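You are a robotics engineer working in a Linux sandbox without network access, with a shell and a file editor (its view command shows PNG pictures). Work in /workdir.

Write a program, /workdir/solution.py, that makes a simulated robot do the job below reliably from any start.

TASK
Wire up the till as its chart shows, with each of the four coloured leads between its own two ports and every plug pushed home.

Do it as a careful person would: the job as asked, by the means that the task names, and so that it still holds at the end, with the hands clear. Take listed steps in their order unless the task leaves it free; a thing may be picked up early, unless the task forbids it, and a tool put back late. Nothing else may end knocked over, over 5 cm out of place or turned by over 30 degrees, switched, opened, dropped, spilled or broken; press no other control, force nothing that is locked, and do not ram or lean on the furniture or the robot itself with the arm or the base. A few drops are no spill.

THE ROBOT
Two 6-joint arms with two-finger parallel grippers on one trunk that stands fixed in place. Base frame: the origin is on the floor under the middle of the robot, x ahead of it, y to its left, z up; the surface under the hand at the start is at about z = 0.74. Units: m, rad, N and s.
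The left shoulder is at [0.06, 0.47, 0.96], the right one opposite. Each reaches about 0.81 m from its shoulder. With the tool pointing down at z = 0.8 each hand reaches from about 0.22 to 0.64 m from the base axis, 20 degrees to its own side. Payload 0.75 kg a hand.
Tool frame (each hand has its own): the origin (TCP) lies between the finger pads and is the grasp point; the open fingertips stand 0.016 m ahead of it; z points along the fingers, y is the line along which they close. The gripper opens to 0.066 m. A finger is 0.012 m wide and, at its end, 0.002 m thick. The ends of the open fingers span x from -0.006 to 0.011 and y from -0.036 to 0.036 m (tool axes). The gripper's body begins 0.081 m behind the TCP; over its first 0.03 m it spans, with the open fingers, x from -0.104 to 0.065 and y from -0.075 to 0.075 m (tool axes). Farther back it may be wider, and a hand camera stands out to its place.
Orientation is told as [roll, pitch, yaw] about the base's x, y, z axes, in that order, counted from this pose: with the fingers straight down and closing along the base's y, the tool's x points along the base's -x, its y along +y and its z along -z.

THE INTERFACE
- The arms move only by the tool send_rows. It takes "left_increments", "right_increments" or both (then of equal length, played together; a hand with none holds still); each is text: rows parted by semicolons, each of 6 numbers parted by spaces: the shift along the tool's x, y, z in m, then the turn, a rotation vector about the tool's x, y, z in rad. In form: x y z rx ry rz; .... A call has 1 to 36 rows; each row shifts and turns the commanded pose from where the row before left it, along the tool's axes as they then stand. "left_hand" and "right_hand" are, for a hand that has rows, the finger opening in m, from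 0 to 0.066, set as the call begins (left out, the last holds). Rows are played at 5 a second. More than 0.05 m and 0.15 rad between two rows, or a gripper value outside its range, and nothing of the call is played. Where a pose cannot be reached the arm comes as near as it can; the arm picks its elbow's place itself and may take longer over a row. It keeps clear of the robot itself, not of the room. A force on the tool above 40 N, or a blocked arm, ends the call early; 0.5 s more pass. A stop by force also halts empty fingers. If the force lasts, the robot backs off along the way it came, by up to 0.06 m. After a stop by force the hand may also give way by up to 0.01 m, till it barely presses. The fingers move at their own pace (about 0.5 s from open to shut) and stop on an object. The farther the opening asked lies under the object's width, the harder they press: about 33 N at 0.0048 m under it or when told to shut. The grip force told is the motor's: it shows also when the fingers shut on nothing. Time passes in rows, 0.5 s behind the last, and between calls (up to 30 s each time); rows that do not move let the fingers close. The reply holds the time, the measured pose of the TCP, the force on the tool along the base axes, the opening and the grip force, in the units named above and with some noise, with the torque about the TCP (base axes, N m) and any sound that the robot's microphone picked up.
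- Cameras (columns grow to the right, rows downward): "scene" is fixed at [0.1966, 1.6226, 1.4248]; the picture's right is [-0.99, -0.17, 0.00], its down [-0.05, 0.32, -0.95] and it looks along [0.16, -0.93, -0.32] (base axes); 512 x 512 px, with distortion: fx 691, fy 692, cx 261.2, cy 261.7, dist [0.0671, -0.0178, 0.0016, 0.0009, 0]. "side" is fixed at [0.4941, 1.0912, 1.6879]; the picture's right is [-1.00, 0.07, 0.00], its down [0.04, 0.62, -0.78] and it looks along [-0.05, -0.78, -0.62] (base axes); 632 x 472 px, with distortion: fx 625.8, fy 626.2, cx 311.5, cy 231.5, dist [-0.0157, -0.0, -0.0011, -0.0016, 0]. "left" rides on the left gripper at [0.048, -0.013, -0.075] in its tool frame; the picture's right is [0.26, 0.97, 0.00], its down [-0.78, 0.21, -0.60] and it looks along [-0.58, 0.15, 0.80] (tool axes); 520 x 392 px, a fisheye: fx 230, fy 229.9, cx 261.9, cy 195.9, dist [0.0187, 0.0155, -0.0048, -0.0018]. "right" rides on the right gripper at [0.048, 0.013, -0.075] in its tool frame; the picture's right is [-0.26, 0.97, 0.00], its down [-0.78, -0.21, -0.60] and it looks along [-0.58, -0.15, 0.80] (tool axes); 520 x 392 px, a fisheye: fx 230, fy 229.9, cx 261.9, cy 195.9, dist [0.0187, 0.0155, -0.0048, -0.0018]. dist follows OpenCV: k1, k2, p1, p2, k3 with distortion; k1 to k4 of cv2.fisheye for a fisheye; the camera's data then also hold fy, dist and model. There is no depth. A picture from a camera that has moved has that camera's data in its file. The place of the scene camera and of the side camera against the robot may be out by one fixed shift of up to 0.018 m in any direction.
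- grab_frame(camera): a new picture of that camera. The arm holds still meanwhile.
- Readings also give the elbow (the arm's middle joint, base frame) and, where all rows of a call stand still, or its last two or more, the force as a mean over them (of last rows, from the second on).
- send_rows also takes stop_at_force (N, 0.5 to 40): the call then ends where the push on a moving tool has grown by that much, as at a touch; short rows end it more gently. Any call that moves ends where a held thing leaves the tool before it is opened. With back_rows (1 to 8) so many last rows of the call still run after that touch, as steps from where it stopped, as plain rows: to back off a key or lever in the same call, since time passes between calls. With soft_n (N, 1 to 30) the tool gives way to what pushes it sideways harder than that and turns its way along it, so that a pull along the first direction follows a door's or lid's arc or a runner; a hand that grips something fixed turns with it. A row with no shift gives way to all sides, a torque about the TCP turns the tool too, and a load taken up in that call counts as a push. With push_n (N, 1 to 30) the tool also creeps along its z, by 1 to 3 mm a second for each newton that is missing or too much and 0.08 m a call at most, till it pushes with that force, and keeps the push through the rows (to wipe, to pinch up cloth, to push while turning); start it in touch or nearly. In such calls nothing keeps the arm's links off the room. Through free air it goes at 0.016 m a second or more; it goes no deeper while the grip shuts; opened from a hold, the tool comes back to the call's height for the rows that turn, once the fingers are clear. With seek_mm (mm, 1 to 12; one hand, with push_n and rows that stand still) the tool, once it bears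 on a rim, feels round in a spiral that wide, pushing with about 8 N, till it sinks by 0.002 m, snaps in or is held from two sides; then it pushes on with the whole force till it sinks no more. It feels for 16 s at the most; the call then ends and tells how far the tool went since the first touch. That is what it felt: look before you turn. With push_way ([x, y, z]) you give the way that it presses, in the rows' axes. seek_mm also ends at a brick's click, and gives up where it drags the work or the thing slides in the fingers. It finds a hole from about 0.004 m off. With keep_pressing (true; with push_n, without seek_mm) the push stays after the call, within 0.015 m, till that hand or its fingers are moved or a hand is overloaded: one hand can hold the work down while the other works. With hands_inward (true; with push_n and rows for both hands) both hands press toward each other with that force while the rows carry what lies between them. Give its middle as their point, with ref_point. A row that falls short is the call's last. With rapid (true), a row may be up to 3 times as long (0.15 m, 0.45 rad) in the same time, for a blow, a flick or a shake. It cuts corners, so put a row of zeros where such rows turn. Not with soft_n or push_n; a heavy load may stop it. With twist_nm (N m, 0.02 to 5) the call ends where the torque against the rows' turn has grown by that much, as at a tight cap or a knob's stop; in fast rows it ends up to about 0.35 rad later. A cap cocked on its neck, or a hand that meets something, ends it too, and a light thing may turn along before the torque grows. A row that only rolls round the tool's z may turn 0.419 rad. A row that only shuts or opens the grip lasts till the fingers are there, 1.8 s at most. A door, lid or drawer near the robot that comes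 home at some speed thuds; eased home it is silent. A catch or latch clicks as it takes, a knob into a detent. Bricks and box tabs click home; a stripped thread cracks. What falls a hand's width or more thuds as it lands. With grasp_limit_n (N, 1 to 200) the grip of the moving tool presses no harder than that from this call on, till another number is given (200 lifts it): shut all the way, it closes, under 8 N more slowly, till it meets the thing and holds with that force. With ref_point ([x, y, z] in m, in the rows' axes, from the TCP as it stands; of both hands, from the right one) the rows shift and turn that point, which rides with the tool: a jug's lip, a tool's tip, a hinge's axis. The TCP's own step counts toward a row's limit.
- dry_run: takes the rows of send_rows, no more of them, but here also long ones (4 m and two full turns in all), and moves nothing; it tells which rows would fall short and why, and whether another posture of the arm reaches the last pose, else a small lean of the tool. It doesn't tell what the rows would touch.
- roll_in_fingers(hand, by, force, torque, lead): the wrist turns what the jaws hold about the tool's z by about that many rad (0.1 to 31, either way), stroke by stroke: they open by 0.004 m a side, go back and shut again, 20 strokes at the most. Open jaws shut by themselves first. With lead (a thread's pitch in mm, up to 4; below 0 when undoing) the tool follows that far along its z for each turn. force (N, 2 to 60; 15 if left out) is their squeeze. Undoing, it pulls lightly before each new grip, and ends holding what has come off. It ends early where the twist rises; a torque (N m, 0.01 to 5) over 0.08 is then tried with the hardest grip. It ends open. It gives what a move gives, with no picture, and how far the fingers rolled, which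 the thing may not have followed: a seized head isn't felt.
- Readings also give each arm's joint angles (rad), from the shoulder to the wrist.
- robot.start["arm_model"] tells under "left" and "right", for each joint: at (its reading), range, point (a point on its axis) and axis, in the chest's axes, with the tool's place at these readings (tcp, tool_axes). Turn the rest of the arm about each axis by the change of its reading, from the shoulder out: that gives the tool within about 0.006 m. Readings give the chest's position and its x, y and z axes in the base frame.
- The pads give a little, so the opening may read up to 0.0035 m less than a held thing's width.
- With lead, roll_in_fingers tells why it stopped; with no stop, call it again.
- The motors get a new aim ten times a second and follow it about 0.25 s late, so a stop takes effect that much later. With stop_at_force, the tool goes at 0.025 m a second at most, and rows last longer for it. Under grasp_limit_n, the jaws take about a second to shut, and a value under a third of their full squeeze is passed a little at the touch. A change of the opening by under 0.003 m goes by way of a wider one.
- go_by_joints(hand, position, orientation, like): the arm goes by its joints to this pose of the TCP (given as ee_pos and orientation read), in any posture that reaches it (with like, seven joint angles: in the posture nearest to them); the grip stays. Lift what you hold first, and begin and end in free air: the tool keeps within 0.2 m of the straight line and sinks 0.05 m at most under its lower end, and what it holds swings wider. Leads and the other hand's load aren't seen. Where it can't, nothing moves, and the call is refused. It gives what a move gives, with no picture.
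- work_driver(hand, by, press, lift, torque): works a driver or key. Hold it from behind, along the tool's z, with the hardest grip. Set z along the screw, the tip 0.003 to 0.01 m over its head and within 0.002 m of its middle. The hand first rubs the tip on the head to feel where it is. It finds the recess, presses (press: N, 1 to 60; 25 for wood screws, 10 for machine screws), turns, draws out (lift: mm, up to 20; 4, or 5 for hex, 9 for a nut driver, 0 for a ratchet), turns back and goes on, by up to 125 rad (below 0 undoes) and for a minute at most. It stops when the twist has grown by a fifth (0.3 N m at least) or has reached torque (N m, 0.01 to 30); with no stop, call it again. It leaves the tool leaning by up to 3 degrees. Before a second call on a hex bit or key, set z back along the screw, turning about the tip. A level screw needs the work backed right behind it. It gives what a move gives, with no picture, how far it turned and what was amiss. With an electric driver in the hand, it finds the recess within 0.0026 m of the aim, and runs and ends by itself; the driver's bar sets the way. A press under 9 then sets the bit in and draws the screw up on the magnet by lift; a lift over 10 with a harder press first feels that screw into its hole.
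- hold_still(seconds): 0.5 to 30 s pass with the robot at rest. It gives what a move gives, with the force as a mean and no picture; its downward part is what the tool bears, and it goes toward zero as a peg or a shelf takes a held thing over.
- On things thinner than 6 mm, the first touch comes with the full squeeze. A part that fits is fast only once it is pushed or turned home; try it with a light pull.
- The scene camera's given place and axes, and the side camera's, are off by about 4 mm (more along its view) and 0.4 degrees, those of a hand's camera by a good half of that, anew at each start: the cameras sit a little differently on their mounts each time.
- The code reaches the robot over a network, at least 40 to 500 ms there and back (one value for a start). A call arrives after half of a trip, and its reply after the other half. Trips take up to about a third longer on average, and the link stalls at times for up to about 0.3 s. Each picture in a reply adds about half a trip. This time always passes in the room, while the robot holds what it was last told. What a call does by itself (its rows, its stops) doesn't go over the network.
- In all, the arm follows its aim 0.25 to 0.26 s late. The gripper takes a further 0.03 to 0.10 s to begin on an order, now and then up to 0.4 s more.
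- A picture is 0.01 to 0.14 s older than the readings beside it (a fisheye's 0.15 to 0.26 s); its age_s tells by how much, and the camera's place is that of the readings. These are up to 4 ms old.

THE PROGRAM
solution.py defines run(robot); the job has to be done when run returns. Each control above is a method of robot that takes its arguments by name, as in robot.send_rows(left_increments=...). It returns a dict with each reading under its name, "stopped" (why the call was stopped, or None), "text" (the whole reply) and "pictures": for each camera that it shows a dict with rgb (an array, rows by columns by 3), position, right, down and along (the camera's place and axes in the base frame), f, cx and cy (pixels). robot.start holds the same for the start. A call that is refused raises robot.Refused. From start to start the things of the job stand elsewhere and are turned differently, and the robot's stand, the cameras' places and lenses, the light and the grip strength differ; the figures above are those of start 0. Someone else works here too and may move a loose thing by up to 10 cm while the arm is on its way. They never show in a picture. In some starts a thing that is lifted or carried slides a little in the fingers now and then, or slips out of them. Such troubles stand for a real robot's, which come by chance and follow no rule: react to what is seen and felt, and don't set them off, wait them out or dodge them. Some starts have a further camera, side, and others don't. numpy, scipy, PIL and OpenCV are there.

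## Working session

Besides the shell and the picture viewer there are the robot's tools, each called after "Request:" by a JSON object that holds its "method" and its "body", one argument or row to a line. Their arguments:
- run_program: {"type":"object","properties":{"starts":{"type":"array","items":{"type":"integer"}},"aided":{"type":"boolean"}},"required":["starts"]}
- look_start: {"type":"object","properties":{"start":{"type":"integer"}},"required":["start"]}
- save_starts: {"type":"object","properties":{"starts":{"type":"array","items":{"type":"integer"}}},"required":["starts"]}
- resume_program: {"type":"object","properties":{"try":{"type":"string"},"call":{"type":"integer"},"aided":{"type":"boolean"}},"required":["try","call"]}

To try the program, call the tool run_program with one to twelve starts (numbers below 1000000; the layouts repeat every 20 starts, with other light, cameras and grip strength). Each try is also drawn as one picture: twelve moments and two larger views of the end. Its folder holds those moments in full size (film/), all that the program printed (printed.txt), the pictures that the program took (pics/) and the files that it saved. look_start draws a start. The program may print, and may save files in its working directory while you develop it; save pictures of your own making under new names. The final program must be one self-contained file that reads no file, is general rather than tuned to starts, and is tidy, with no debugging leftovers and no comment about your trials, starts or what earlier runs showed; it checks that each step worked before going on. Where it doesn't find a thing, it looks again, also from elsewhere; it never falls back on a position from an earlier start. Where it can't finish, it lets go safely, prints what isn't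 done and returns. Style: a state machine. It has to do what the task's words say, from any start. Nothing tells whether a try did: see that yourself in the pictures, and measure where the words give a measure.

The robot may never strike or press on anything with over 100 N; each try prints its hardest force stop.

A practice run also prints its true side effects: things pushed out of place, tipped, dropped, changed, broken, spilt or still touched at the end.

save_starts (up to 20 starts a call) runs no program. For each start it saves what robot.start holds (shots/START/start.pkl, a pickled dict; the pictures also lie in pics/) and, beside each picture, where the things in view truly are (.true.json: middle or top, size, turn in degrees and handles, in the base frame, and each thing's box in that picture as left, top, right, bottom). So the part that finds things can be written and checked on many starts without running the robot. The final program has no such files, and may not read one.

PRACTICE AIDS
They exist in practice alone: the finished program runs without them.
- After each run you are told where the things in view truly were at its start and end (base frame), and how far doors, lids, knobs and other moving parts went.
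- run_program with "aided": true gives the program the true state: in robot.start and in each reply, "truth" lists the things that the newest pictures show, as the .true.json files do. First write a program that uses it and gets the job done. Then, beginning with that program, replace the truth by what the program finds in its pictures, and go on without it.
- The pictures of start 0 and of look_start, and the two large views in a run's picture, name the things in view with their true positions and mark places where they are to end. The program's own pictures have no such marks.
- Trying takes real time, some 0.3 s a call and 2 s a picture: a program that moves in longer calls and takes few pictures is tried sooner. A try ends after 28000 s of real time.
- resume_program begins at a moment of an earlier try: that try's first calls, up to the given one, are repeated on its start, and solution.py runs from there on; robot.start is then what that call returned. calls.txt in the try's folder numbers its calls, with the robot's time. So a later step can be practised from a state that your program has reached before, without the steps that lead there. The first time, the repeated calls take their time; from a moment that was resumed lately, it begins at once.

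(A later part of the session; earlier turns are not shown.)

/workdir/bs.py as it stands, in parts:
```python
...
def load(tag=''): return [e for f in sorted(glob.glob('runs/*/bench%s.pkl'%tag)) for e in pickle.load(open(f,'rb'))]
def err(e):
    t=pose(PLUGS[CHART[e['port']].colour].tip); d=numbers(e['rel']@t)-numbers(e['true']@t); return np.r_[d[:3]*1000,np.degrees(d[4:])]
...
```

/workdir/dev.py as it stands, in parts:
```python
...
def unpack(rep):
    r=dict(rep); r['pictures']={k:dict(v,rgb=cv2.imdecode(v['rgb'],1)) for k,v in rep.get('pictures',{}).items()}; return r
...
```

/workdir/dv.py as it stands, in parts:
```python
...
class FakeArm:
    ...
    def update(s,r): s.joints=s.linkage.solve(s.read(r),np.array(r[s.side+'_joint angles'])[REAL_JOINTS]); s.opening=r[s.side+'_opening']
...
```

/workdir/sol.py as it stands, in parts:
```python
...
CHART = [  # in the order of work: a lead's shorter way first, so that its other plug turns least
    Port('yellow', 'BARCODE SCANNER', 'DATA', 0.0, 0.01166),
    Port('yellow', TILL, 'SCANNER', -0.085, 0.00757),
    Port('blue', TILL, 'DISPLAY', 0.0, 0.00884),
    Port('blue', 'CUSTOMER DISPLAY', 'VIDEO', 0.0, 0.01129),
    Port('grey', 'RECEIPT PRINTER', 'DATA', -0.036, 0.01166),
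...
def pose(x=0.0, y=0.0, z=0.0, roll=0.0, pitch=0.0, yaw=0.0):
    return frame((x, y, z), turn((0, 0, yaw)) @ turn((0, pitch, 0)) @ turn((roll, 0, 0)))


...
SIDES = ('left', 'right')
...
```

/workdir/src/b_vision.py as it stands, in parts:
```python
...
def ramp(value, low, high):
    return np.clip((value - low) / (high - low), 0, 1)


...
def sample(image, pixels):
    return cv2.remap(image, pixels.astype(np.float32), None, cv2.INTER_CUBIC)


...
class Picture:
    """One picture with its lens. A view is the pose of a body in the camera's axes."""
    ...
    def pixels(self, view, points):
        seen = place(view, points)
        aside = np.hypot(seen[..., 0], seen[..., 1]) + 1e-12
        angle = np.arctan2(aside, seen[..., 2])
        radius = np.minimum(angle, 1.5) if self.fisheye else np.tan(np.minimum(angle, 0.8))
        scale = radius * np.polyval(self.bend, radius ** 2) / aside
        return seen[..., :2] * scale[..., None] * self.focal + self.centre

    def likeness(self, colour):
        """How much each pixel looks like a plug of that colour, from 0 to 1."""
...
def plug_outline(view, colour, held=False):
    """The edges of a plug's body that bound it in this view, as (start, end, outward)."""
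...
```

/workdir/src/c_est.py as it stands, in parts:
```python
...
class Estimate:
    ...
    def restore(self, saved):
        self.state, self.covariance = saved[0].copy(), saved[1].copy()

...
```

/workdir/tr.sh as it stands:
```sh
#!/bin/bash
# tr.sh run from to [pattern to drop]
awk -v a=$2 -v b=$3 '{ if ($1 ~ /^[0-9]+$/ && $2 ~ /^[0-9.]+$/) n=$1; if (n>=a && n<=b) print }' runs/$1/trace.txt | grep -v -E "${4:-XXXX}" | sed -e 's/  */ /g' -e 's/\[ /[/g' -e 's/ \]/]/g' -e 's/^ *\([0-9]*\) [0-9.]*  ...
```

```bash
cd /workdir && cat > hc.py <<'E'
# cache of bench entries with pictures (lazy)
import pickle,dev,functools
from bs import *
import bench
@functools.lru_cache(1)
def LOG(run): return pickle.load(open(run+'/log.pkl','rb'))
@functools.lru_cache(2)
def EST(run): return pickle.load(open(run+'/est.pkl','rb'))
def pic_of(e): return Picture(dev.unpack(LOG(e['run'])[e['n']][2])['pictures'][e['side']])
def est_of(e,key='saved'):
    E=EST(e['run']); E.restore(e[key]); E.holder=e['holder']
    for s in SIDES: E.arms[s].joints=e['joints'][s]
    return E
def kind(e):
    if e['true'] is None: return None
    d=err(e)
    if np.abs(d[1:3]).max()>3 or abs(d[0]-1)>4 or np.abs(d[3:]).max()>5: 
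        if not (e['op']=='follow_held' and abs(e['true'][1,3])>.02 and np.abs(d[3:]).max()<5): return 'bad'
    return {'see_plug':'board','follow_held':'held','see_in_port':'port'}.get(e['op'])
E
cat > t10.py <<'E'
from hc import *
B=[e for e in load() if e['op'] in('see_plug','follow_held','see_in_port')]
R={}
for e in B:
    k=kind(e); col=CHART[e['port']].colour
    if k in(None,): continue
    if k=='bad': print('bad',e['run'][-7:],e['n'],e['op'],col,err(e),np.round(np.ravel(e['r'])[0],2)); continue
    if e['view'][2,3]>.13: k+='far'
    pic=pic_of(e); like=pic.likeness(col); v=e['view']; pixel=norm(v[:3,3])/pic.focal[0]
    for a,b,o in plug_outline(v,col):
        P=a+np.linspace(.1,.9,9)[:,None]*(b-a)
        i,u=pic.pixels(v,P-1.6*pixel*o)[None],pic.pixels(v,P+1.6*pixel*o)[None]
        wi,wo=sample(pic.rgb,i)[0],sample(pic.rgb,u)[0]
        c=norm(wi-wo,axis=-1)/(norm(wi+wo,axis=-1)+40)
        ax=np.argmax(abs(b-a)); name='xyz'[ax]+('top' if ax==1 and a[2]>0 else 'bot' if ax==1 else '')
        R.setdefault((k,col,name),[]).append((np.median(c),sample(like,i).mean(),sample(like,u).mean()))
np.set_printoptions(precision=2)
for k in sorted(R):
    X=np.array(R[k]); print('%-28s n%3d'%(' '.join(k),len(X)),'con',np.percentile(X[:,0],[2,15,50]),'in',np.percentile(X[:,1],[2,15,50]),'out',np.percentile(X[:,2],[50,90]))
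E
python3 t10.py
```

```text
bad _start6 11 see_in_port yellow [ 60.5  60.   35.    0.    0. ] 0.0
bad _start6 47 see_in_port yellow [  6.3 -17.5  35.    0.  -21. ] 0.03
bad _start6 51 see_in_port yellow [  7.3 -17.5  35.    0.  -21. ] 0.0
bad _start6 199 see_in_port grey [ 63.  -58.2  35.   -0.1  -3.2] 0.13
bad _start6 237 see_in_port grey [ 59.4 -49.8  34.9  -0.1  -1. ] 0.35
bad start10 6 see_plug yellow [ 0.6 -3.1  0.  -0.1 -1.8] 0.78
bad start11 6 see_plug yellow [-0.4 -8.2  0.1 -0.2 -0.9] 0.81
bad start11 8 see_plug yellow [-0.5 -8.4  0.1 -0.1 -1.1] 0.82
bad start11 10 see_plug yellow [ 0.1 -6.5  0.  -0.  -1.3] 0.74
bad start11 50 see_in_port yellow [ 51.5  63.4  35.    0.    3. ] 0.0
bad start11 179 see_in_port grey [ 49.1 -53.5  35.   -0.1  -6. ] 0.37
bad start13 85 follow_held blue [ 2.8 -1.  -4.1 16.3 -0.3] 0.75
bad start13 87 follow_held blue [ 3.  -1.3 -4.  15.7 -0.9] 0.7
bad start13 89 follow_held blue [ 3.7 -1.4 -3.9 15.5 -1.6] 0.7
bad start13 94 follow_held blue [ 3.2 -1.  -4.2 15.8 -0.4] 0.68
bad start13 108 see_in_port blue [-4.  -0.7 -0.4  4.8 -0.6] 0.85
bad start13 117 follow_held blue [-14.6   0.3   0.2   1.3   0.5] 0.76
bad start13 119 follow_held blue [-12.    1.1   0.5   0.9   0.6] 0.73
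bad start13 121 follow_held blue [-10.1   1.2   0.4   1.3   0.7] 0.76
bad start14 40 see_in_port yellow [  56.6  111.8   35.     0.     6. ] 0.0
bad start14 117 follow_held blue [-21.8  -2.1  -0.3   0.3   1.1] 0.66
bad start14 119 follow_held blue [-24.5  -1.5  -0.7   1.1   1. ] 0.67
bad start14 121 follow_held blue [-18.3   0.6  -0.5   1.7   0.2] 0.72
bad start17 8 see_plug yellow [ -5.4 -11.4  -0.    0.1   0.3] 0.77
bad start17 10 see_plug yellow [ -6.6 -10.6  -0.    0.1   0.1] 0.83
bad start17 12 see_plug yellow [ -5.  -10.1  -0.    0.2  -0.3] 0.78
bad start17 36 follow_held yellow [ 1.6 -0.4 -2.4  5.3 -0.4] 0.83
bad start17 52 see_in_port yellow [ 64.6  63.8  35.    0.    4. ] 0.0
bad start18 58 see_in_port blue [ 60.5 -80.   35.    0.   -0. ] 0.0
bad start18 62 see_plug blue [ 2.  -5.  -0.   0.  -0.2] 0.85
bad start18 67 see_plug blue [ 0.9 -4.7 -0.2  0.3 -0.8] 0.35
bad start18 92 see_plug blue [ -37.1  -24.2    0.     0.1 -128.6] 0.55
bad start18 96 see_in_port blue [  -0.5 -219.     0.     0.     0. ] 0.0
bad start18 98 see_plug blue [ -34.2  -24.2    0.     0.1 -125.6] 0.56
bad start18 102 see_in_port blue [  -0.5 -219.     0.     0.     0. ] 0.0
bad start18 104 see_plug blue [ -29.7  -26.9    0.    -0.1 -115.5] 0.53
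bad start18 108 see_in_port blue [  -0.5 -219.     0.     0.     0. ] 0.0
bad start18 110 see_plug blue [ -31.7  -26.4    0.    -0.1 -117.7] 0.51
bad start18 125 see_in_port grey [ 48.8 -57.5  35.   -0.3  -0.1] 0.19
bad start18 135 see_in_port grey [ 49.  -57.5  35.   -0.2  -0.1] 0.18
bad start18 145 see_in_port grey [ 48.9 -57.5  35.   -0.3  -0.1] 0.19
bad start18 165 see_in_port grey [ 48.4 -53.   34.9  -0.1   0.1] 0.32
bad start18 175 see_in_port grey [ 48.7 -53.   34.9  -0.1   0.1] 0.31
bad start18 185 see_in_port grey [ 48.2 -52.7  34.9  -0.1  -0.1] 0.3
bad _start7 6 see_plug yellow [ 2.3 -4.1 -0.  -0.1 -1.4] 0.81
bad _start7 8 see_plug yellow [ 2.3 -3.5 -0.1  0.  -1. ] 0.74
bad _start8 57 follow_held blue [ 0.6 -0.2 -1.6  5.4 -0.2] 0.79
bad _start8 111 see_in_port grey [ 50.5 -56.6  34.9   0.2   1.1] 0.3
bad _start8 123 see_in_port grey [ 50.8 -60.   35.   -0.1   0. ] 0.28
bad _start8 135 see_in_port grey [ 52.3 -61.   34.9   0.1   0. ] 0.29
bad _start8 159 see_in_port grey [ 49.  -54.4  35.   -0.1  -1. ] 0.35
bad _start8 171 see_in_port grey [ 50.3 -54.4  35.   -0.1  -1. ] 0.36
bad _start8 183 see_in_port grey [ 50.  -55.4  35.   -0.1  -1. ] 0.36
bad _start9 6 see_plug yellow [ 5.2 -4.4 -0.   0.1 -0.7] 0.79
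bad _start9 8 see_plug yellow [ 5.2 -3.5 -0.1  0.3 -0.8] 0.71
board blue x                 n144 con [ 0.15  0.18  0.31] in [ 0.36  0.57  1.  ] out [ 0.  0.]
board blue ybot              n 72 con [ 0.15  0.18  0.23] in [ 0.84  0.87  0.96] out [ 0.43  0.46]
board blue ytop              n 72 con [ 0.24  0.25  0.28] in [ 0.99  1.    1.02] out [-0.  0.]
board blue z                 n144 con [ 0.23  0.27  0.31] in [ 0.48  0.71  0.95] out [ 0.  0.]
board grey x                 n134 con [ 0.06  0.08  0.1 ] in [ 0.52  0.78  1.  ] out [-0.   0.1]
board grey ybot              n 67 con [ 0.05  0.07  0.12] in [ 0.49  0.54  0.64] out [ 0.53  0.62]
board grey ytop              n 67 con [ 0.08  0.08  0.1 ] in [ 1.  1.  1.] out [ 0.06  0.25]
board grey z                 n134 con [ 0.09  0.11  0.17] in [ 0.64  0.78  0.96] out [ 0.01  0.2 ]
board red x                  n112 con [ 0.07  0.1   0.2 ] in [ 0.35  0.46  0.92] out [ 0.  0.]
board red ybot               n 56 con [ 0.04  0.06  0.12] in [ 0.98  1.    1.  ] out [ 0.66  0.75]
board red ytop               n 56 con [ 0.14  0.15  0.23] in [ 0.93  1.    1.02] out [-0. -0.]
board red z                  n112 con [ 0.21  0.26  0.35] in [ 0.31  0.45  1.  ] out [-0.  0.]
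board yellow x               n132 con [ 0.01  0.09  0.12] in [ 0.    0.63  0.95] out [-0.    0.04]
board yellow ybot            n 66 con [ 0.08  0.11  0.13] in [ 0.42  0.98  1.  ] out [ 0.65  0.68]
board yellow ytop            n 66 con [ 0.05  0.12  0.2 ] in [ 0.54  0.83  1.  ] out [-0.  0.]
board yellow z               n132 con [ 0.02  0.09  0.13] in [ 0.    0.71  1.  ] out [-0.01  0.  ]
boardfar blue x              n 50 con [ 0.22  0.24  0.27] in [ 0.03  0.18  0.81] out [ 0.  0.]
boardfar blue ybot           n 25 con [ 0.2   0.22  0.3 ] in [ 0.78  0.89  0.95] out [ 0.38  0.43]
boardfar blue ytop           n 25 con [ 0.27  0.27  0.29] in [ 1.    1.01  1.03] out [-0.  0.]
boardfar blue z              n 50 con [ 0.33  0.36  0.43] in [ 0.42  0.53  0.72] out [ 0.  0.]
boardfar grey x              n 66 con [ 0.05  0.06  0.09] in [ 0.84  0.96  1.  ] out [-0.    0.07]
boardfar grey ybot           n 33 con [ 0.15  0.16  0.19] in [ 0.81  0.82  0.86] out [ 0.51  0.56]
boardfar grey ytop           n 33 con [ 0.08  0.08  0.09] in [ 1.  1.  1.] out [ 0.27  0.38]
boardfar grey z              n 66 con [ 0.1   0.12  0.21] in [ 0.92  0.97  1.  ] out [ 0.01  0.19]
boardfar red x               n 52 con [ 0.13  0.16  0.17] in [ 0.73  0.85  0.99] out [ 0.  0.]
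boardfar red ybot            n 26 con [ 0.16  0.18  0.21] in [ 0.89  0.98  1.01] out [ 0.45  0.52]
boardfar red ytop            n 26 con [ 0.16  0.19  0.21] in [ 0.94  1.    1.02] out [-0. -0.]
boardfar red z               n 52 con [ 0.23  0.27  0.34] in [ 0.89  0.94  1.  ] out [-0.  0.]
boardfar yellow x            n 62 con [ 0.09  0.1   0.12] in [ 1.    1.01  1.01] out [-0. -0.]
boardfar yellow ybot         n 31 con [ 0.15  0.18  0.21] in [ 1.    1.01  1.01] out [ 0.32  0.46]
boardfar yellow ytop         n 31 con [ 0.1   0.18  0.24] in [ 0.97  1.01  1.02] out [-0.01 -0.  ]
boardfar yellow z            n 62 con [ 0.12  0.14  0.18] in [ 1.    1.    1.02] out [-0.    0.22]
held blue x                  n188 con [ 0.15  0.19  0.26] in [ 0.2   0.52  0.99] out [ 0.14  0.32]
held blue ybot               n 94 con [ 0.12  0.13  0.17] in [ 0.54  0.67  0.93] out [ 0.35  0.45]
held blue ytop               n 94 con [ 0.35  0.41  0.53] in [ 1.  1.  1.] out [ 0.63  0.98]
held blue z                  n188 con [ 0.12  0.15  0.2 ] in [ 0.47  0.76  0.96] out [ 0.09  0.67]
held grey x                  n200 con [ 0.09  0.16  0.31] in [ 0.35  0.64  0.99] out [ 0.33  0.54]
held grey ybot               n100 con [ 0.04  0.06  0.11] in [ 0.41  0.49  0.63] out [ 0.61  0.75]
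held grey ytop               n100 con [ 0.15  0.23  0.6 ] in [ 1.  1.  1.] out [ 0.66  1.  ]
held grey z                  n200 con [ 0.04  0.07  0.15] in [ 0.57  0.73  0.89] out [ 0.55  0.81]
held red x                   n174 con [ 0.12  0.16  0.26] in [ 0.27  0.48  0.76] out [ 0.1   0.56]
held red ybot                n 87 con [ 0.05  0.06  0.1 ] in [ 0.94  0.98  1.  ] out [ 0.55  0.67]
held red ytop                n 87 con [ 0.18  0.21  0.44] in [ 0.99  1.    1.  ] out [ 0.63  0.96]
held red z                   n174 con [ 0.05  0.09  0.19] in [ 0.34  0.61  0.98] out [ 0.01  0.23]
held yellow x                n222 con [ 0.15  0.24  0.32] in [ 0.29  0.49  0.78] out [ 0.04  0.22]
held yellow ybot             n111 con [ 0.03  0.06  0.09] in [ 0.6  1.   1. ] out [ 0.51  0.6 ]
held yellow ytop             n111 con [ 0.05  0.24  0.45] in [ 0.48  0.72  0.92] out [ 0.    0.12]
held yellow z                n222 con [ 0.07  0.17  0.22] in [ 0.36  0.7   0.99] out [ 0.06  0.41]
portfar blue x               n 56 con [ 0.27  0.34  0.45] in [ 1.  1.  1.] out [ 0.05  0.22]
portfar blue ybot            n 28 con [ 0.16  0.17  0.18] in [ 0.89  0.94  1.  ] out [ 0.42  0.45]
portfar blue ytop            n 28 con [ 0.41  0.46  0.57] in [ 1.  1.  1.] out [ 1.  1.]
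portfar blue z               n 56 con [ 0.18  0.21  0.4 ] in [ 0.94  1.    1.  ] out [-0.    0.39]
portfar grey x               n 44 con [ 0.1   0.14  0.34] in [ 1.  1.  1.] out [ 0.7   0.97]
portfar grey ybot            n 22 con [ 0.05  0.09  0.14] in [ 0.95  0.96  1.  ] out [ 0.75  0.82]
portfar grey ytop            n 22 con [ 0.26  0.3   0.41] in [ 1.  1.  1.] out [ 0.96  1.  ]
portfar grey z               n 44 con [ 0.05  0.05  0.3 ] in [ 1.  1.  1.] out [ 0.7   0.97]
portfar red x                n 52 con [ 0.14  0.17  0.29] in [ 0.89  1.    1.  ] out [ 0.02  0.53]
portfar red ybot             n 26 con [ 0.09  0.12  0.15] in [ 0.89  0.92  1.  ] out [ 0.59  0.66]
portfar red ytop             n 26 con [ 0.17  0.2   0.36] in [ 1.  1.  1.] out [ 0.5  1. ]
portfar red z                n 52 con [ 0.18  0.2   0.31] in [ 1.    1.    1.01] out [-0.01  0.52]
portfar yellow x             n 52 con [ 0.2   0.25  0.38] in [ 0.69  0.89  1.  ] out [ 0.    0.08]
portfar yellow ybot          n 26 con [ 0.09  0.13  0.17] in [ 0.88  1.    1.01] out [ 0.57  0.67]
portfar yellow ytop          n 26 con [ 0.27  0.31  0.45] in [ 1.  1.  1.] out [ 0.08  0.52]
portfar yellow z             n 52 con [ 0.17  0.2   0.33] in [ 0.89  0.98  1.01] out [-0.    0.15]
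```

```bash
cd /workdir && cat > t11.py <<'E'
# caches crops for quick score experiments
from hc import *
B=[e for e in load() if e['op'] in('see_plug','follow_held','see_in_port')]
out=[]
for e in B:
    k=kind(e); pic=pic_of(e); c=pic.pixels(e['view'],[-.015,0,0]).round().astype(int); h=70
    x0,y0=np.clip(c-h,0,np.array(pic.rgb.shape[1::-1])-2*h); pic.rgb=pic.rgb[y0:y0+2*h,x0:x0+2*h].copy(); pic.grey=None; pic.centre=pic.centre-(x0,y0)
    f={k:e[k] for k in('run','n','op','view','hand','own','prior','true','rel','port','portview','r')}; f.update(kind=k,pic=pic,colour=CHART[e['port']].colour); out.append(f)
pickle.dump(out,open('crops.pkl','wb'))
E
python3 t11.py; ls -la crops.pkl
cat > t12.py <<'E'
import pickle,sys
from bs import *
C=pickle.load(open('crops.pkl','rb'))
def rate2(picture,like,views,colour,lo=.03,hi=.15,gap=1.6,dark=40,mode=0):
    reference=views[len(views)//2]; pixel=norm(reference[:3,3])/picture.focal[0]; views=np.array(views)
    def seen(image,points): return sample(image,picture.pixels(np.eye(4),points@views[:,:3,:3].transpose(0,2,1)+views[:,None,:3,3]))
    S=[];W=[]
    for start,end,outward in plug_outline(reference,colour):
        P=start+np.linspace(.05,.95,9)[:,None]*(end-start); i,o=P-gap*pixel*outward,P+gap*pixel*outward
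        wi,wo=seen(picture.rgb,i),seen(picture.rgb,o); c=norm(wi-wo,axis=-1)/(norm(wi+wo,axis=-1)+dark)
        li,lo_=seen(like,i),seen(like,o)
        if mode==0: s=ramp(li,0,.5)*ramp(c,lo,hi)
        if mode==1: s=ramp(li,0,.5)*np.maximum(ramp(c,lo,hi),ramp(li-lo_,0,.7))
        if mode==2: s=ramp(li,0,.7)*(ramp(c,lo,hi)+ramp(li-lo_,0,.7)*.5)/1.5
        if mode==3:
            li=seen(like,P-2*gap*pixel*outward); s=ramp(li,0,.6)*ramp(c,lo,hi)
        if mode==4:
            li=seen(like,P-2*gap*pixel*outward); lo_=seen(like,P+2*gap*pixel*outward); s=ramp(li,0,.6)*ramp(c,lo,hi)*(1-.3*lo_)
        if mode==5:
            w2=seen(picture.rgb,P-3*gap*pixel*outward); c2=norm(wi-w2,axis=-1)/(norm(wi+w2,axis=-1)+dark)
            li=seen(like,P-2*gap*pixel*outward); s=ramp(li,0,.6)*ramp(c-.5*c2,lo,hi)
        S.append(s.mean(1)); W.append(np.clip(norm(np.diff(picture.pixels(reference,[start,end]),axis=0)),6,30))
    return np.exp(np.average(np.log(np.array(S)+.15),0,W))-.15
G=[(x,z,p) for x in np.linspace(-.006,.006,5) for z in np.linspace(-.006,.006,17) for p in np.linspace(-.4,.4,17)]
c=pose(-.012,0,.003); D=np.array([c@pose(x,0,z,pitch=p)@inv(c) for x,z,p in G]); G=np.array(G)
def test(f,name):
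    R={}
    for e in C[::2]:
        if e['kind']!='held': continue
        pic=e['pic']; like=pic.likeness(e['colour']); sc=f(pic,like,e['view']@D,e['colour'])
        eye=inv(e['view'])[:3,3]; d=eye-c[:3,3]; d=d[[0,2]]/norm(d[[0,2]]); across=np.abs(G[:,0]*d[1]-G[:,1]*d[0])
        wrong=(abs(G[:,2])>.17)|(across>.0025); near=(abs(G[:,2])<.06)&(across<.0008)
        R.setdefault(e['colour'],[]).append((sc[len(sc)//2],sc[near].max()-sc[wrong].max()))
    np.set_printoptions(precision=2)
    print(name,' | '.join('%s t%s m%s'%(k[0],np.percentile(np.array(v)[:,0],[0,50]),np.percentile(np.array(v)[:,1],[0,10,50])) for k,v in sorted(R.items())),flush=True)
if __name__=='__main__':
    test(rate_places,'old')
    for m in range(6): test(partial(rate2,mode=m),'m%d'%m)
E
time python3 t12.py
```

```text
-rw-r--r-- 1 agent agent 218893958 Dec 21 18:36 crops.pkl
old b t[0.65 0.75] m[0.07 0.09 0.12] | g t[0.56 0.63] m[-0.    0.02  0.05] | r t[0.68 0.73] m[0.02 0.04 0.1 ] | y t[0.64 0.78] m[0.07 0.09 0.12]
m0 b t[0.65 0.91] m[0.14 0.17 0.22] | g t[0.58 0.75] m[0.06 0.07 0.11] | r t[0.64 0.8 ] m[0.04 0.08 0.13] | y t[0.61 0.84] m[0.05 0.09 0.15]
m1 b t[0.66 0.92] m[0.15 0.18 0.21] | g t[0.63 0.78] m[0.03 0.07 0.11] | r t[0.68 0.84] m[0.05 0.08 0.13] | y t[0.68 0.86] m[0.04 0.08 0.14]
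m2 b t[0.57 0.82] m[0.17 0.23 0.26] | g t[0.48 0.6 ] m[0.03 0.06 0.11] | r t[0.62 0.73] m[0.08 0.14 0.17] | y t[0.54 0.79] m[0.11 0.14 0.18]
m3 b t[0.87 0.93] m[0.1  0.12 0.16] | g t[0.64 0.77] m[0.04 0.07 0.11] | r t[0.71 0.83] m[0.02 0.06 0.08] | y t[0.64 0.87] m[0.02 0.07 0.12]
m4 b t[0.86 0.91] m[0.1  0.13 0.18] | g t[0.54 0.69] m[0.04 0.07 0.1 ] | r t[0.7  0.81] m[0.02 0.08 0.12] | y t[0.64 0.86] m[0.03 0.11 0.16]
m5 b t[0.72 0.87] m[0.15 0.16 0.23] | g t[0.51 0.66] m[-0.    0.07  0.12] | r t[0.5  0.68] m[0.04 0.07 0.14] | y t[0.41 0.77] m[0.   0.1  0.18]
real	1m19.783s
user	1m15.675s
sys	0m1.067s
```

```bash
cd /workdir && cat > t13.py <<'E'
from t12 import *
def rate3(picture,like,views,colour,lo=.02,hi=.15,gap=1.6,dark=40,w=.5,top=.7,inner=0,floor=.15):
    reference=views[len(views)//2]; pixel=norm(reference[:3,3])/picture.focal[0]; views=np.array(views)
    def seen(image,points): return sample(image,picture.pixels(np.eye(4),points@views[:,:3,:3].transpose(0,2,1)+views[:,None,:3,3]))
    S=[];W=[]
    for start,end,outward in plug_outline(reference,colour):
        P=start+np.linspace(.05,.95,9)[:,None]*(end-start); i,o=P-gap*pixel*outward,P+gap*pixel*outward
        wi,wo=seen(picture.rgb,i),seen(picture.rgb,o); c=norm(wi-wo,axis=-1)/(norm(wi+wo,axis=-1)+dark)
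        li,lo_=seen(like,i),seen(like,o)
        s=ramp(li,0,top)*(ramp(c,lo,hi)+ramp(li-lo_,0,.7)*w)/(1+w)
        S.append(s.mean(1)); W.append(np.clip(norm(np.diff(picture.pixels(reference,[start,end]),axis=0)),6,30))
    if inner:
        y=np.linspace(-1,1,7)*(PLUGS[colour].width/2-.003); o=np.ones(7)
        a,b=seen(picture.rgb,np.c_[-.0265*o,y,.007*o]),seen(picture.rgb,np.c_[-.03*o,y,.0045*o])
        S.append(ramp(norm(a-b,axis=-1)/(norm(a+b,axis=-1)+dark),lo,hi).mean(1)); W.append(inner)
    return np.exp(np.average(np.log(np.array(S)+floor),0,W))-floor
if __name__=='__main__':
  for kw in eval(sys.argv[1]): test(partial(rate3,**kw),str(kw))
E
python3 t13.py "[{},dict(inner=30),dict(hi=.25),dict(dark=15),dict(gap=1.2),dict(gap=2.2)]" > /tmp/a.txt & python3 t13.py "[dict(w=1),dict(top=.4),dict(top=1),dict(floor=.03),dict(lo=0,hi=.1),dict(w=.25)]"; wait; cat /tmp/a.txt
```

```text
{'w': 1} b t[0.56 0.78] m[0.2  0.23 0.27] | g t[0.46 0.55] m[0.   0.06 0.11] | r t[0.61 0.71] m[0.1  0.15 0.19] | y t[0.52 0.78] m[0.13 0.15 0.2 ]
{'top': 0.4} b t[0.63 0.84] m[0.18 0.21 0.25] | g t[0.54 0.65] m[0.02 0.06 0.1 ] | r t[0.66 0.77] m[0.06 0.12 0.17] | y t[0.65 0.83] m[0.1  0.13 0.19]
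{'top': 1} b t[0.51 0.76] m[0.16 0.21 0.24] | g t[0.45 0.55] m[0.02 0.05 0.1 ] | r t[0.55 0.7 ] m[0.12 0.13 0.17] | y t[0.45 0.73] m[0.08 0.12 0.15]
{'floor': 0.03} b t[0.56 0.82] m[0.19 0.22 0.26] | g t[0.47 0.6 ] m[0.02 0.06 0.11] | r t[0.61 0.73] m[0.08 0.15 0.17] | y t[0.53 0.79] m[0.1  0.13 0.18]
{'lo': 0, 'hi': 0.1} b t[0.6  0.84] m[0.15 0.16 0.2 ] | g t[0.55 0.67] m[0.01 0.05 0.08] | r t[0.64 0.78] m[0.08 0.12 0.15] | y t[0.57 0.83] m[0.08 0.1  0.14]
{'w': 0.25} b t[0.59 0.85] m[0.16 0.2  0.23] | g t[0.52 0.67] m[0.04 0.07 0.1 ] | r t[0.63 0.76] m[0.07 0.13 0.15] | y t[0.55 0.8 ] m[0.09 0.11 0.16]
{} b t[0.58 0.82] m[0.18 0.22 0.25] | g t[0.49 0.61] m[0.02 0.06 0.11] | r t[0.62 0.74] m[0.08 0.14 0.17] | y t[0.54 0.79] m[0.11 0.13 0.18]
{'inner': 30} b t[0.63 0.84] m[0.2  0.23 0.26] | g t[0.56 0.66] m[0.04 0.07 0.11] | r t[0.66 0.72] m[0.05 0.11 0.17] | y t[0.6  0.82] m[0.12 0.15 0.21]
{'hi': 0.25} b t[0.53 0.73] m[0.2  0.22 0.25] | g t[0.43 0.53] m[0.06 0.08 0.13] | r t[0.55 0.66] m[0.09 0.15 0.18] | y t[0.51 0.74] m[0.12 0.18 0.22]
{'dark': 15} b t[0.59 0.84] m[0.18 0.21 0.24] | g t[0.51 0.63] m[0.02 0.06 0.1 ] | r t[0.63 0.75] m[0.08 0.13 0.17] | y t[0.55 0.81] m[0.1  0.13 0.17]
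{'gap': 1.2} b t[0.44 0.71] m[0.16 0.17 0.25] | g t[0.43 0.56] m[0.06 0.09 0.13] | r t[0.51 0.66] m[0.13 0.15 0.19] | y t[0.4 0.7] m[0.12 0.15 0.2 ]
{'gap': 2.2} b t[0.83 0.91] m[0.13 0.16 0.19] | g t[0.57 0.66] m[0.01 0.03 0.07] | r t[0.7  0.82] m[0.04 0.08 0.13] | y t[0.72 0.87] m[0.08 0.11 0.14]
```

View /workdir/start0/pics/000_side.png

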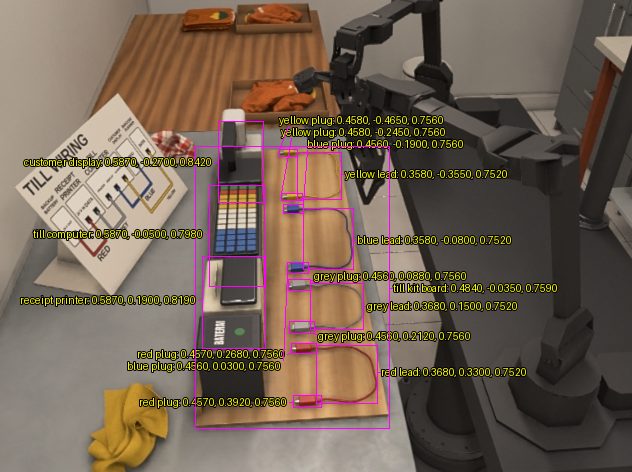

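```bash
cd /workdir && cat runs/011_start14/printed.txt | head -20; ./tr.sh 011_start14 92 104 'letters|steady' | cut -c1-170; grep -h "press \[" runs/011_start{7,9,10}/trace.txt | grep -E "(14|18|21|24)\.\] tip" | sed -e 's/  */ /g' -e 's/\[ /[/g' -e 's/heard: //g'| cut -c1-150 | head -40
```

```text
carry: the plug has slid too far in the fingers
let_go: the plug is not home
8 of 8 plugs are home.
92 follow_held 0.7571 tip [-12.7 -0.1 0.9] [-0.2 0.2 0.2] TRUE [-14.5 0.9 1.] [0. 2.] own [-1.8 -0.2 -0.7 -0.3 0. 0.2]
92 == line_up
93 move off [0.4 0.1 -0.7 -0.2 0.1 0.1] tip [-4.7 0.1 -0.7] [-0.2 0.1 0.1] TRUE [-6.5 0.9 -1.] [0. 2.] F [-5.3 -2.2 2.3] op 0.02 snap
94 follow_held 0.7599 tip [-5. 0.2 -1.2] [-0.2 0.2 0.3] TRUE [-6.5 0.9 -1.] [0. 2.] own [-1.7 -0.2 -0.7 -0.4 0.1 0.3]
95 move off [-0.6 -0.6 -0.7 -0.4 0.2 0.4] tip [-3.6 -0.6 -0.8] [-0.4 0.2 0.4] TRUE [-5.5 0.9 -1.] [0. 2.] F [-4.6 -2.2 2.1] op 0.02 snap
96 move off [-0.6 -0.5 -0.2 -0.1 0.3 -0.1] tip [-2.7 -0.6 -0.4] [-0.1 0.3 -0.1] TRUE [-4.5 0.4 0.] [0. 1.] F [-6. -2.6 1.5] op 0.02 snap
97 move off [-0.6 -0.5 0.1 -0.1 0.3 -0.2] tip [-2.2 -0.6 -0.1] [-0.1 0.3 -0.2] TRUE [-4.5 0.4 0.] [0. 1.] F [-5.7 -2.9 1.3] op 0.02 snap
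97 == enter
98 press [4. 0. 0. 9.] tip [6.7 -1. 0.3] [0.2 -0.1 -0.1] TRUE [2.5 0.4 0.4] [-1. 1.] F [-8. -0.5 0.7] 
98 == push_home
99 press [9. -1. 0.3 14.] tip [9.7 -0.8 0.4] [0.2 0.3 0.] TRUE [4.5 0.4 0.4] [-1. 1.] F [-19. -2.2 4.2] 
100 press [9. -0.8 0.4 18.] tip [11. -0.9 0.3] [-0.1 -0.2 0.7] TRUE [6.5 -0.6 0.4] [-1. 1.] F [-7.7 2.6 2.7] 
101 press [9. -0.9 0.3 21.] tip [11.1 -1. 0.3] [0.2 -0.2 0.4] TRUE [6.5 0.4 0.4] [-1. 1.] F [-7.3 4.4 0.8] 
102 press [9. -1. 0.3 24.] tip [11.1 -1.3 0.4] [0.2 -0.1 0.1] TRUE [6.5 -0.6 0.4] [-1. 1.] F [-11. 3.2 -2.] 
102 == let_go
 71 119.6 press [9. -0. 0. 18.] tip [11.4 -0.1 0.1] [0.7 -0.2 -0. ] TRUE [8.5 -1. 0.4] [-1. 0.] F [-4.9 12.8 -10.1] snap
```

```bash
cd /workdir && cat > t14.py <<'E'
import re,glob,numpy as np
for f in sorted(glob.glob('runs/011_start[79]/trace.txt')+glob.glob('runs/011_start1[0-2]/trace.txt')):
    line=''
    for l in open(f):
        if '== find_port' in l: col=l.split()[5]
        m=re.search(r'press \[(.*?)\] tip \[(.*?)\] \[.*?\] TRUE \[(.*?)\] \[.*?\] F \[(.*?)\](.*)',l)
        if m:
            c,e,t,F=[np.array(x.split(),float) for x in m.groups()[:4]]
            line+=' |%d: e%.1f t%.1f F%.0f%s'%(c[3],e[0],t[0],-F[0],'*' if 'snap' in m.group(5) else '')
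        if 'seat' in l: print(col[:3],line,l.split()[3]); line=''
E
python3 t14.py | head -32
```

```text
yel  |9: e6.0 t3.5 F10 |14: e12.3 t8.5 F18 |18: e13.2 t9.5 F17 |21: e14.2 t10.5 F16 |24: e16.9 t11.5 F21* -0.6
yel  |9: e2.2 t0.5 F20 |3: e3.6 t2.5 F-3 |9: e6.0 t4.5 F9 |14: e14.5 t13.5 F17* |18: e15.3 t13.5 F21* 0.1
blu  |9: e5.0 t2.5 F14 |14: e10.0 t7.5 F16* |18: e11.4 t8.5 F5* 0.3
blu  |9: e5.4 t2.5 F11 |14: e10.4 t7.5 F17 |18: e11.8 t8.5 F15* -0.6
gre  |9: e2.7 t0.5 F20 |3: e2.8 t0.5 F-0 |9: e5.4 t3.5 F13 |14: e10.1 t7.5 F17* |18: e11.2 t8.5 F20* 0.0
gre  |9: e1.7 t-0.5 F21 |3: e4.0 t2.5 F-3 |9: e5.8 t4.5 F17 |14: e10.6 t8.5 F17* |18: e10.7 t8.5 F17* -0.4
red  |9: e6.2 t3.0 F12 |14: e12.1 t9.0 F16* |18: e12.6 t10.0 F20* -0.4
red  |9: e5.5 t4.0 F11 |14: e10.2 t8.0 F16 |18: e11.7 t10.0 F17* -0.6
yel  |9: e3.3 t-0.5 F20 |3: e1.5 t-1.5 F-5 |9: e2.7 t-0.5 F13 |3: e2.6 t-0.5 F-5 |9: e3.3 t-0.5 F18 |3: e1.4 t-1.5 F-1 |9: e3.4 t-0.5 F11 |3: e1.4 t-1.5 F-6 |9: e3.6 t0.5 F18 |3: e2.1 t-1.5 F-2 |9: e3.6 t0.5 F9 |3: e2.4 t-0.5 F-6 |9: e3.9 t0.5 F18 |3: e2.6 t-0.5 F-1 |9: e3.8 t0.5 F12 |3: e1.6 t-1.5 F-4 |9: e4.0 t0.5 F19 |9: e5.8 t3.5 F8 |14: e13.9 t11.5 F14 |18: e15.0 t12.5 F15* 0.2
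yel  |9: e5.8 t3.5 F10 |14: e13.8 t11.5 F14* |18: e15.2 t13.5 F20* -0.5
blu  |9: e2.2 t0.5 F22 |3: e2.4 t0.5 F2 |9: e3.4 t1.5 F10 |3: e1.9 t0.5 F-6 |9: e5.1 t3.5 F13 |14: e8.4 t6.5 F17 |18: e10.0 t8.5 F17* 0.6
blu  |9: e4.4 t2.5 F12 |14: e9.9 t6.5 F14 |18: e10.4 t7.5 F16* 0.5
gre  |9: e4.6 t2.5 F12 |14: e9.8 t7.5 F16 |18: e11.4 t9.5 F17* -0.1
gre  |9: e3.5 t3.5 F15 |3: e4.1 t3.5 F0 |9: e4.5 t4.5 F16 |14: e9.6 t8.5 F15* |18: e9.7 t8.5 F19* -0.1
red  |9: e4.5 t2.0 F10 |14: e10.9 t9.0 F15* |18: e12.3 t10.0 F19* -0.7
red  |9: e4.4 t2.0 F10 |14: e10.6 t9.0 F16* |18: e11.5 t9.0 F21* -0.8
yel  |9: e7.0 t3.5 F9 |14: e14.7 t10.5 F15 |18: e16.1 t11.5 F15* -0.3
yel  |9: e5.8 t4.5 F11 |14: e13.3 t11.5 F17 |18: e15.4 t13.5 F15* 0.0
blu  |9: e4.9 t3.5 F13 |14: e9.9 t8.5 F16* |18: e11.0 t9.5 F21* 0.1
blu  |9: e5.2 t1.5 F11 |14: e10.7 t7.5 F15* |18: e12.2 t8.5 F18* 0.2
gre  |9: e4.8 t3.5 F12 |14: e10.5 t7.5 F15* |18: e11.4 t8.5 F18* 0.0
gre  |9: e3.9 t1.5 F12 |14: e10.3 t8.5 F15* |18: e10.9 t8.5 F17* 0.0
red  |9: e4.7 t3.0 F10 |14: e11.2 t8.0 F16* |18: e11.3 t8.0 F10* 0.3
red  |9: e5.1 t3.0 F11 |14: e10.4 t8.0 F17 |18: e11.8 t9.0 F16* -1.4
yel  |9: e6.5 t3.5 F7 |14: e14.7 t10.5 F14 |18: e15.6 t11.5 F15* -0.3
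yel  |9: e3.2 t0.5 F16 |3: e2.4 t-0.5 F-1 |9: e6.9 t4.5 F10 |14: e14.7 t12.5 F14* |18: e15.9 t13.5 F19* 0.2
blu  |9: e5.0 t2.5 F11 |14: e11.1 t8.5 F14* |18: e11.5 t9.5 F23* 0.6
blu  |9: e4.5 t2.5 F10 |3: e4.6 t2.5 F0 |9: e5.5 t3.5 F11 |14: e10.5 t7.5 F14* |18: e11.9 t8.5 F15* 0.3
gre  |9: e4.7 t3.5 F12 |14: e10.6 t8.5 F16* |18: e10.9 t8.5 F22* -0.1
gre  |9: e4.6 t3.5 F13 |14: e9.9 t8.5 F17* |18: e10.2 t8.5 F13* 0.3
red  |9: e5.6 t3.0 F10 |14: e12.2 t8.0 F14* |18: e12.9 t9.0 F14* -0.3
red  |9: e5.7 t4.0 F11 |14: e11.9 t10.0 F14* |18: e12.4 t10.0 F21* -1.1
```

```bash
cd /workdir && cat > moved.py <<'E'
# lists truth jumps of devices and of plugs other than the colour in work
import pickle,sys,re,numpy as np
for d in sys.argv[1:]:
    L=pickle.load(open(d+'/log.pkl','rb')); col={}; c=None
    for l in open(d+'/trace.txt'):
        if '== find_port' in l: col[int(l.split()[0])]=l.split()[5]
    last={}; first={}; out=[]
    for n,(name,kw,r) in enumerate(L):
        c=col.get(n-1,c)
        if isinstance(r,str): continue
        T={}
        for t in r.get('truth') or []: T.setdefault(t['name'],[]).append(np.r_[t['centre']])
        for k,v in T.items():
            if 'lead' in k: continue
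            if 'plug' in k:
                known=last.setdefault(k,[])
                for p in v:
                    if len(known)<2 and all(np.linalg.norm(p-q)>.05 for q in known) and n==0: known.append(p); continue
                    if not known: known.append(p); continue
                    i=np.argmin([np.linalg.norm(p-q) for q in known]); dd=np.linalg.norm(p-known[i])
                    if dd>.004 and c!=k.split()[0]: out.append('%d %s %.0f'%(n,k,dd*1000))
                    known[i]=p
            else:
                p=v[0]; first.setdefault(k,p)
                if k in last and np.linalg.norm(p-last[k])>.0025: out.append('%d %s %s'%(n,k,((p-last[k])*1000).round()))
                last[k]=p
    print(d[-7:],out[:12],'| total',{k[:6]:int(np.linalg.norm(last[k]-first[k])*1000) for k in first if np.linalg.norm(last[k]-first[k])>.0015})
E
python3 moved.py runs/010* runs/011* | cut -c1-400; python3 - <<'E'
import pickle
L=pickle.load(open('/workdir/runs/011_start7/log.pkl','rb'))
for t in L[0][2]['truth']:
    if 'plug' not in t['name']: print({k:v for k,v in t.items() if k in('name','centre','size','top','yaw')})
E
```

```text
_start6 ['41 barcode scanner [3. 0. 0.]', '83 till kit board [ 4. -1.  0.]', '83 till computer [4. 0. 0.]', '179 customer display [-3. -1.  0.]'] | total {'receip': 4, 'till c': 5, 'till k': 5, 'backup': 2, 'custom': 6, 'barcod': 8}
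start10 [] | total {}
start11 [] | total {'till c': 2, 'custom': 2, 'receip': 2, 'barcod': 2}
start12 [] | total {}
start13 ['116 customer display [-15.   0.   0.]', '123 customer display [ 4. -1.  0.]', '125 customer display [ 6. -2.  0.]'] | total {'till c': 2, 'custom': 2, 'receip': 2, 'barcod': 2}
start14 ['116 customer display [-22.  -2.   0.]', '118 customer display [-3.  1.  0.]', '120 customer display [5. 1. 0.]', '122 customer display [4. 1. 0.]', '125 customer display [9. 0. 0.]', '126 customer display [5. 0. 0.]'] | total {'custom': 2, 'till c': 2, 'barcod': 2}
start15 [] | total {}
start16 [] | total {}
start17 [] | total {'receip': 2, 'custom': 3, 'till c': 3, 'till k': 2, 'barcod': 3}
start18 ['113 blue plug 107', '113 blue plug 107', '114 blue plug 107', '114 blue plug 107', '115 blue plug 107', '115 blue plug 107', '116 blue plug 107', '116 blue plug 107', '117 blue plug 107', '117 blue plug 107', '118 blue plug 107', '118 blue plug 107'] | total {}
_start7 [] | total {}
_start8 [] | total {}
_start9 [] | total {}
{'name': 'red lead', 'centre': [0.268, 0.33, 0.752]}
{'name': 'grey lead', 'centre': [0.268, 0.15, 0.752]}
{'name': 'blue lead', 'centre': [0.258, -0.08, 0.752]}
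{'name': 'yellow lead', 'centre': [0.258, -0.355, 0.752]}
{'name': 'receipt printer', 'centre': [0.487, 0.19, 0.819], 'size': [0.145, 0.11, 0.14], 'yaw': -90.0}
{'name': 'backup battery', 'centre': [0.487, 0.34, 0.819], 'size': [0.09, 0.11, 0.14], 'yaw': -90.0}
{'name': 'till kit board', 'centre': [0.384, -0.035, 0.759], 'size': [0.92, 0.34, 0.039], 'yaw': -90.0}
{'name': 'till computer', 'centre': [0.487, -0.05, 0.798], 'size': [0.27, 0.11, 0.098], 'yaw': -90.0}
```

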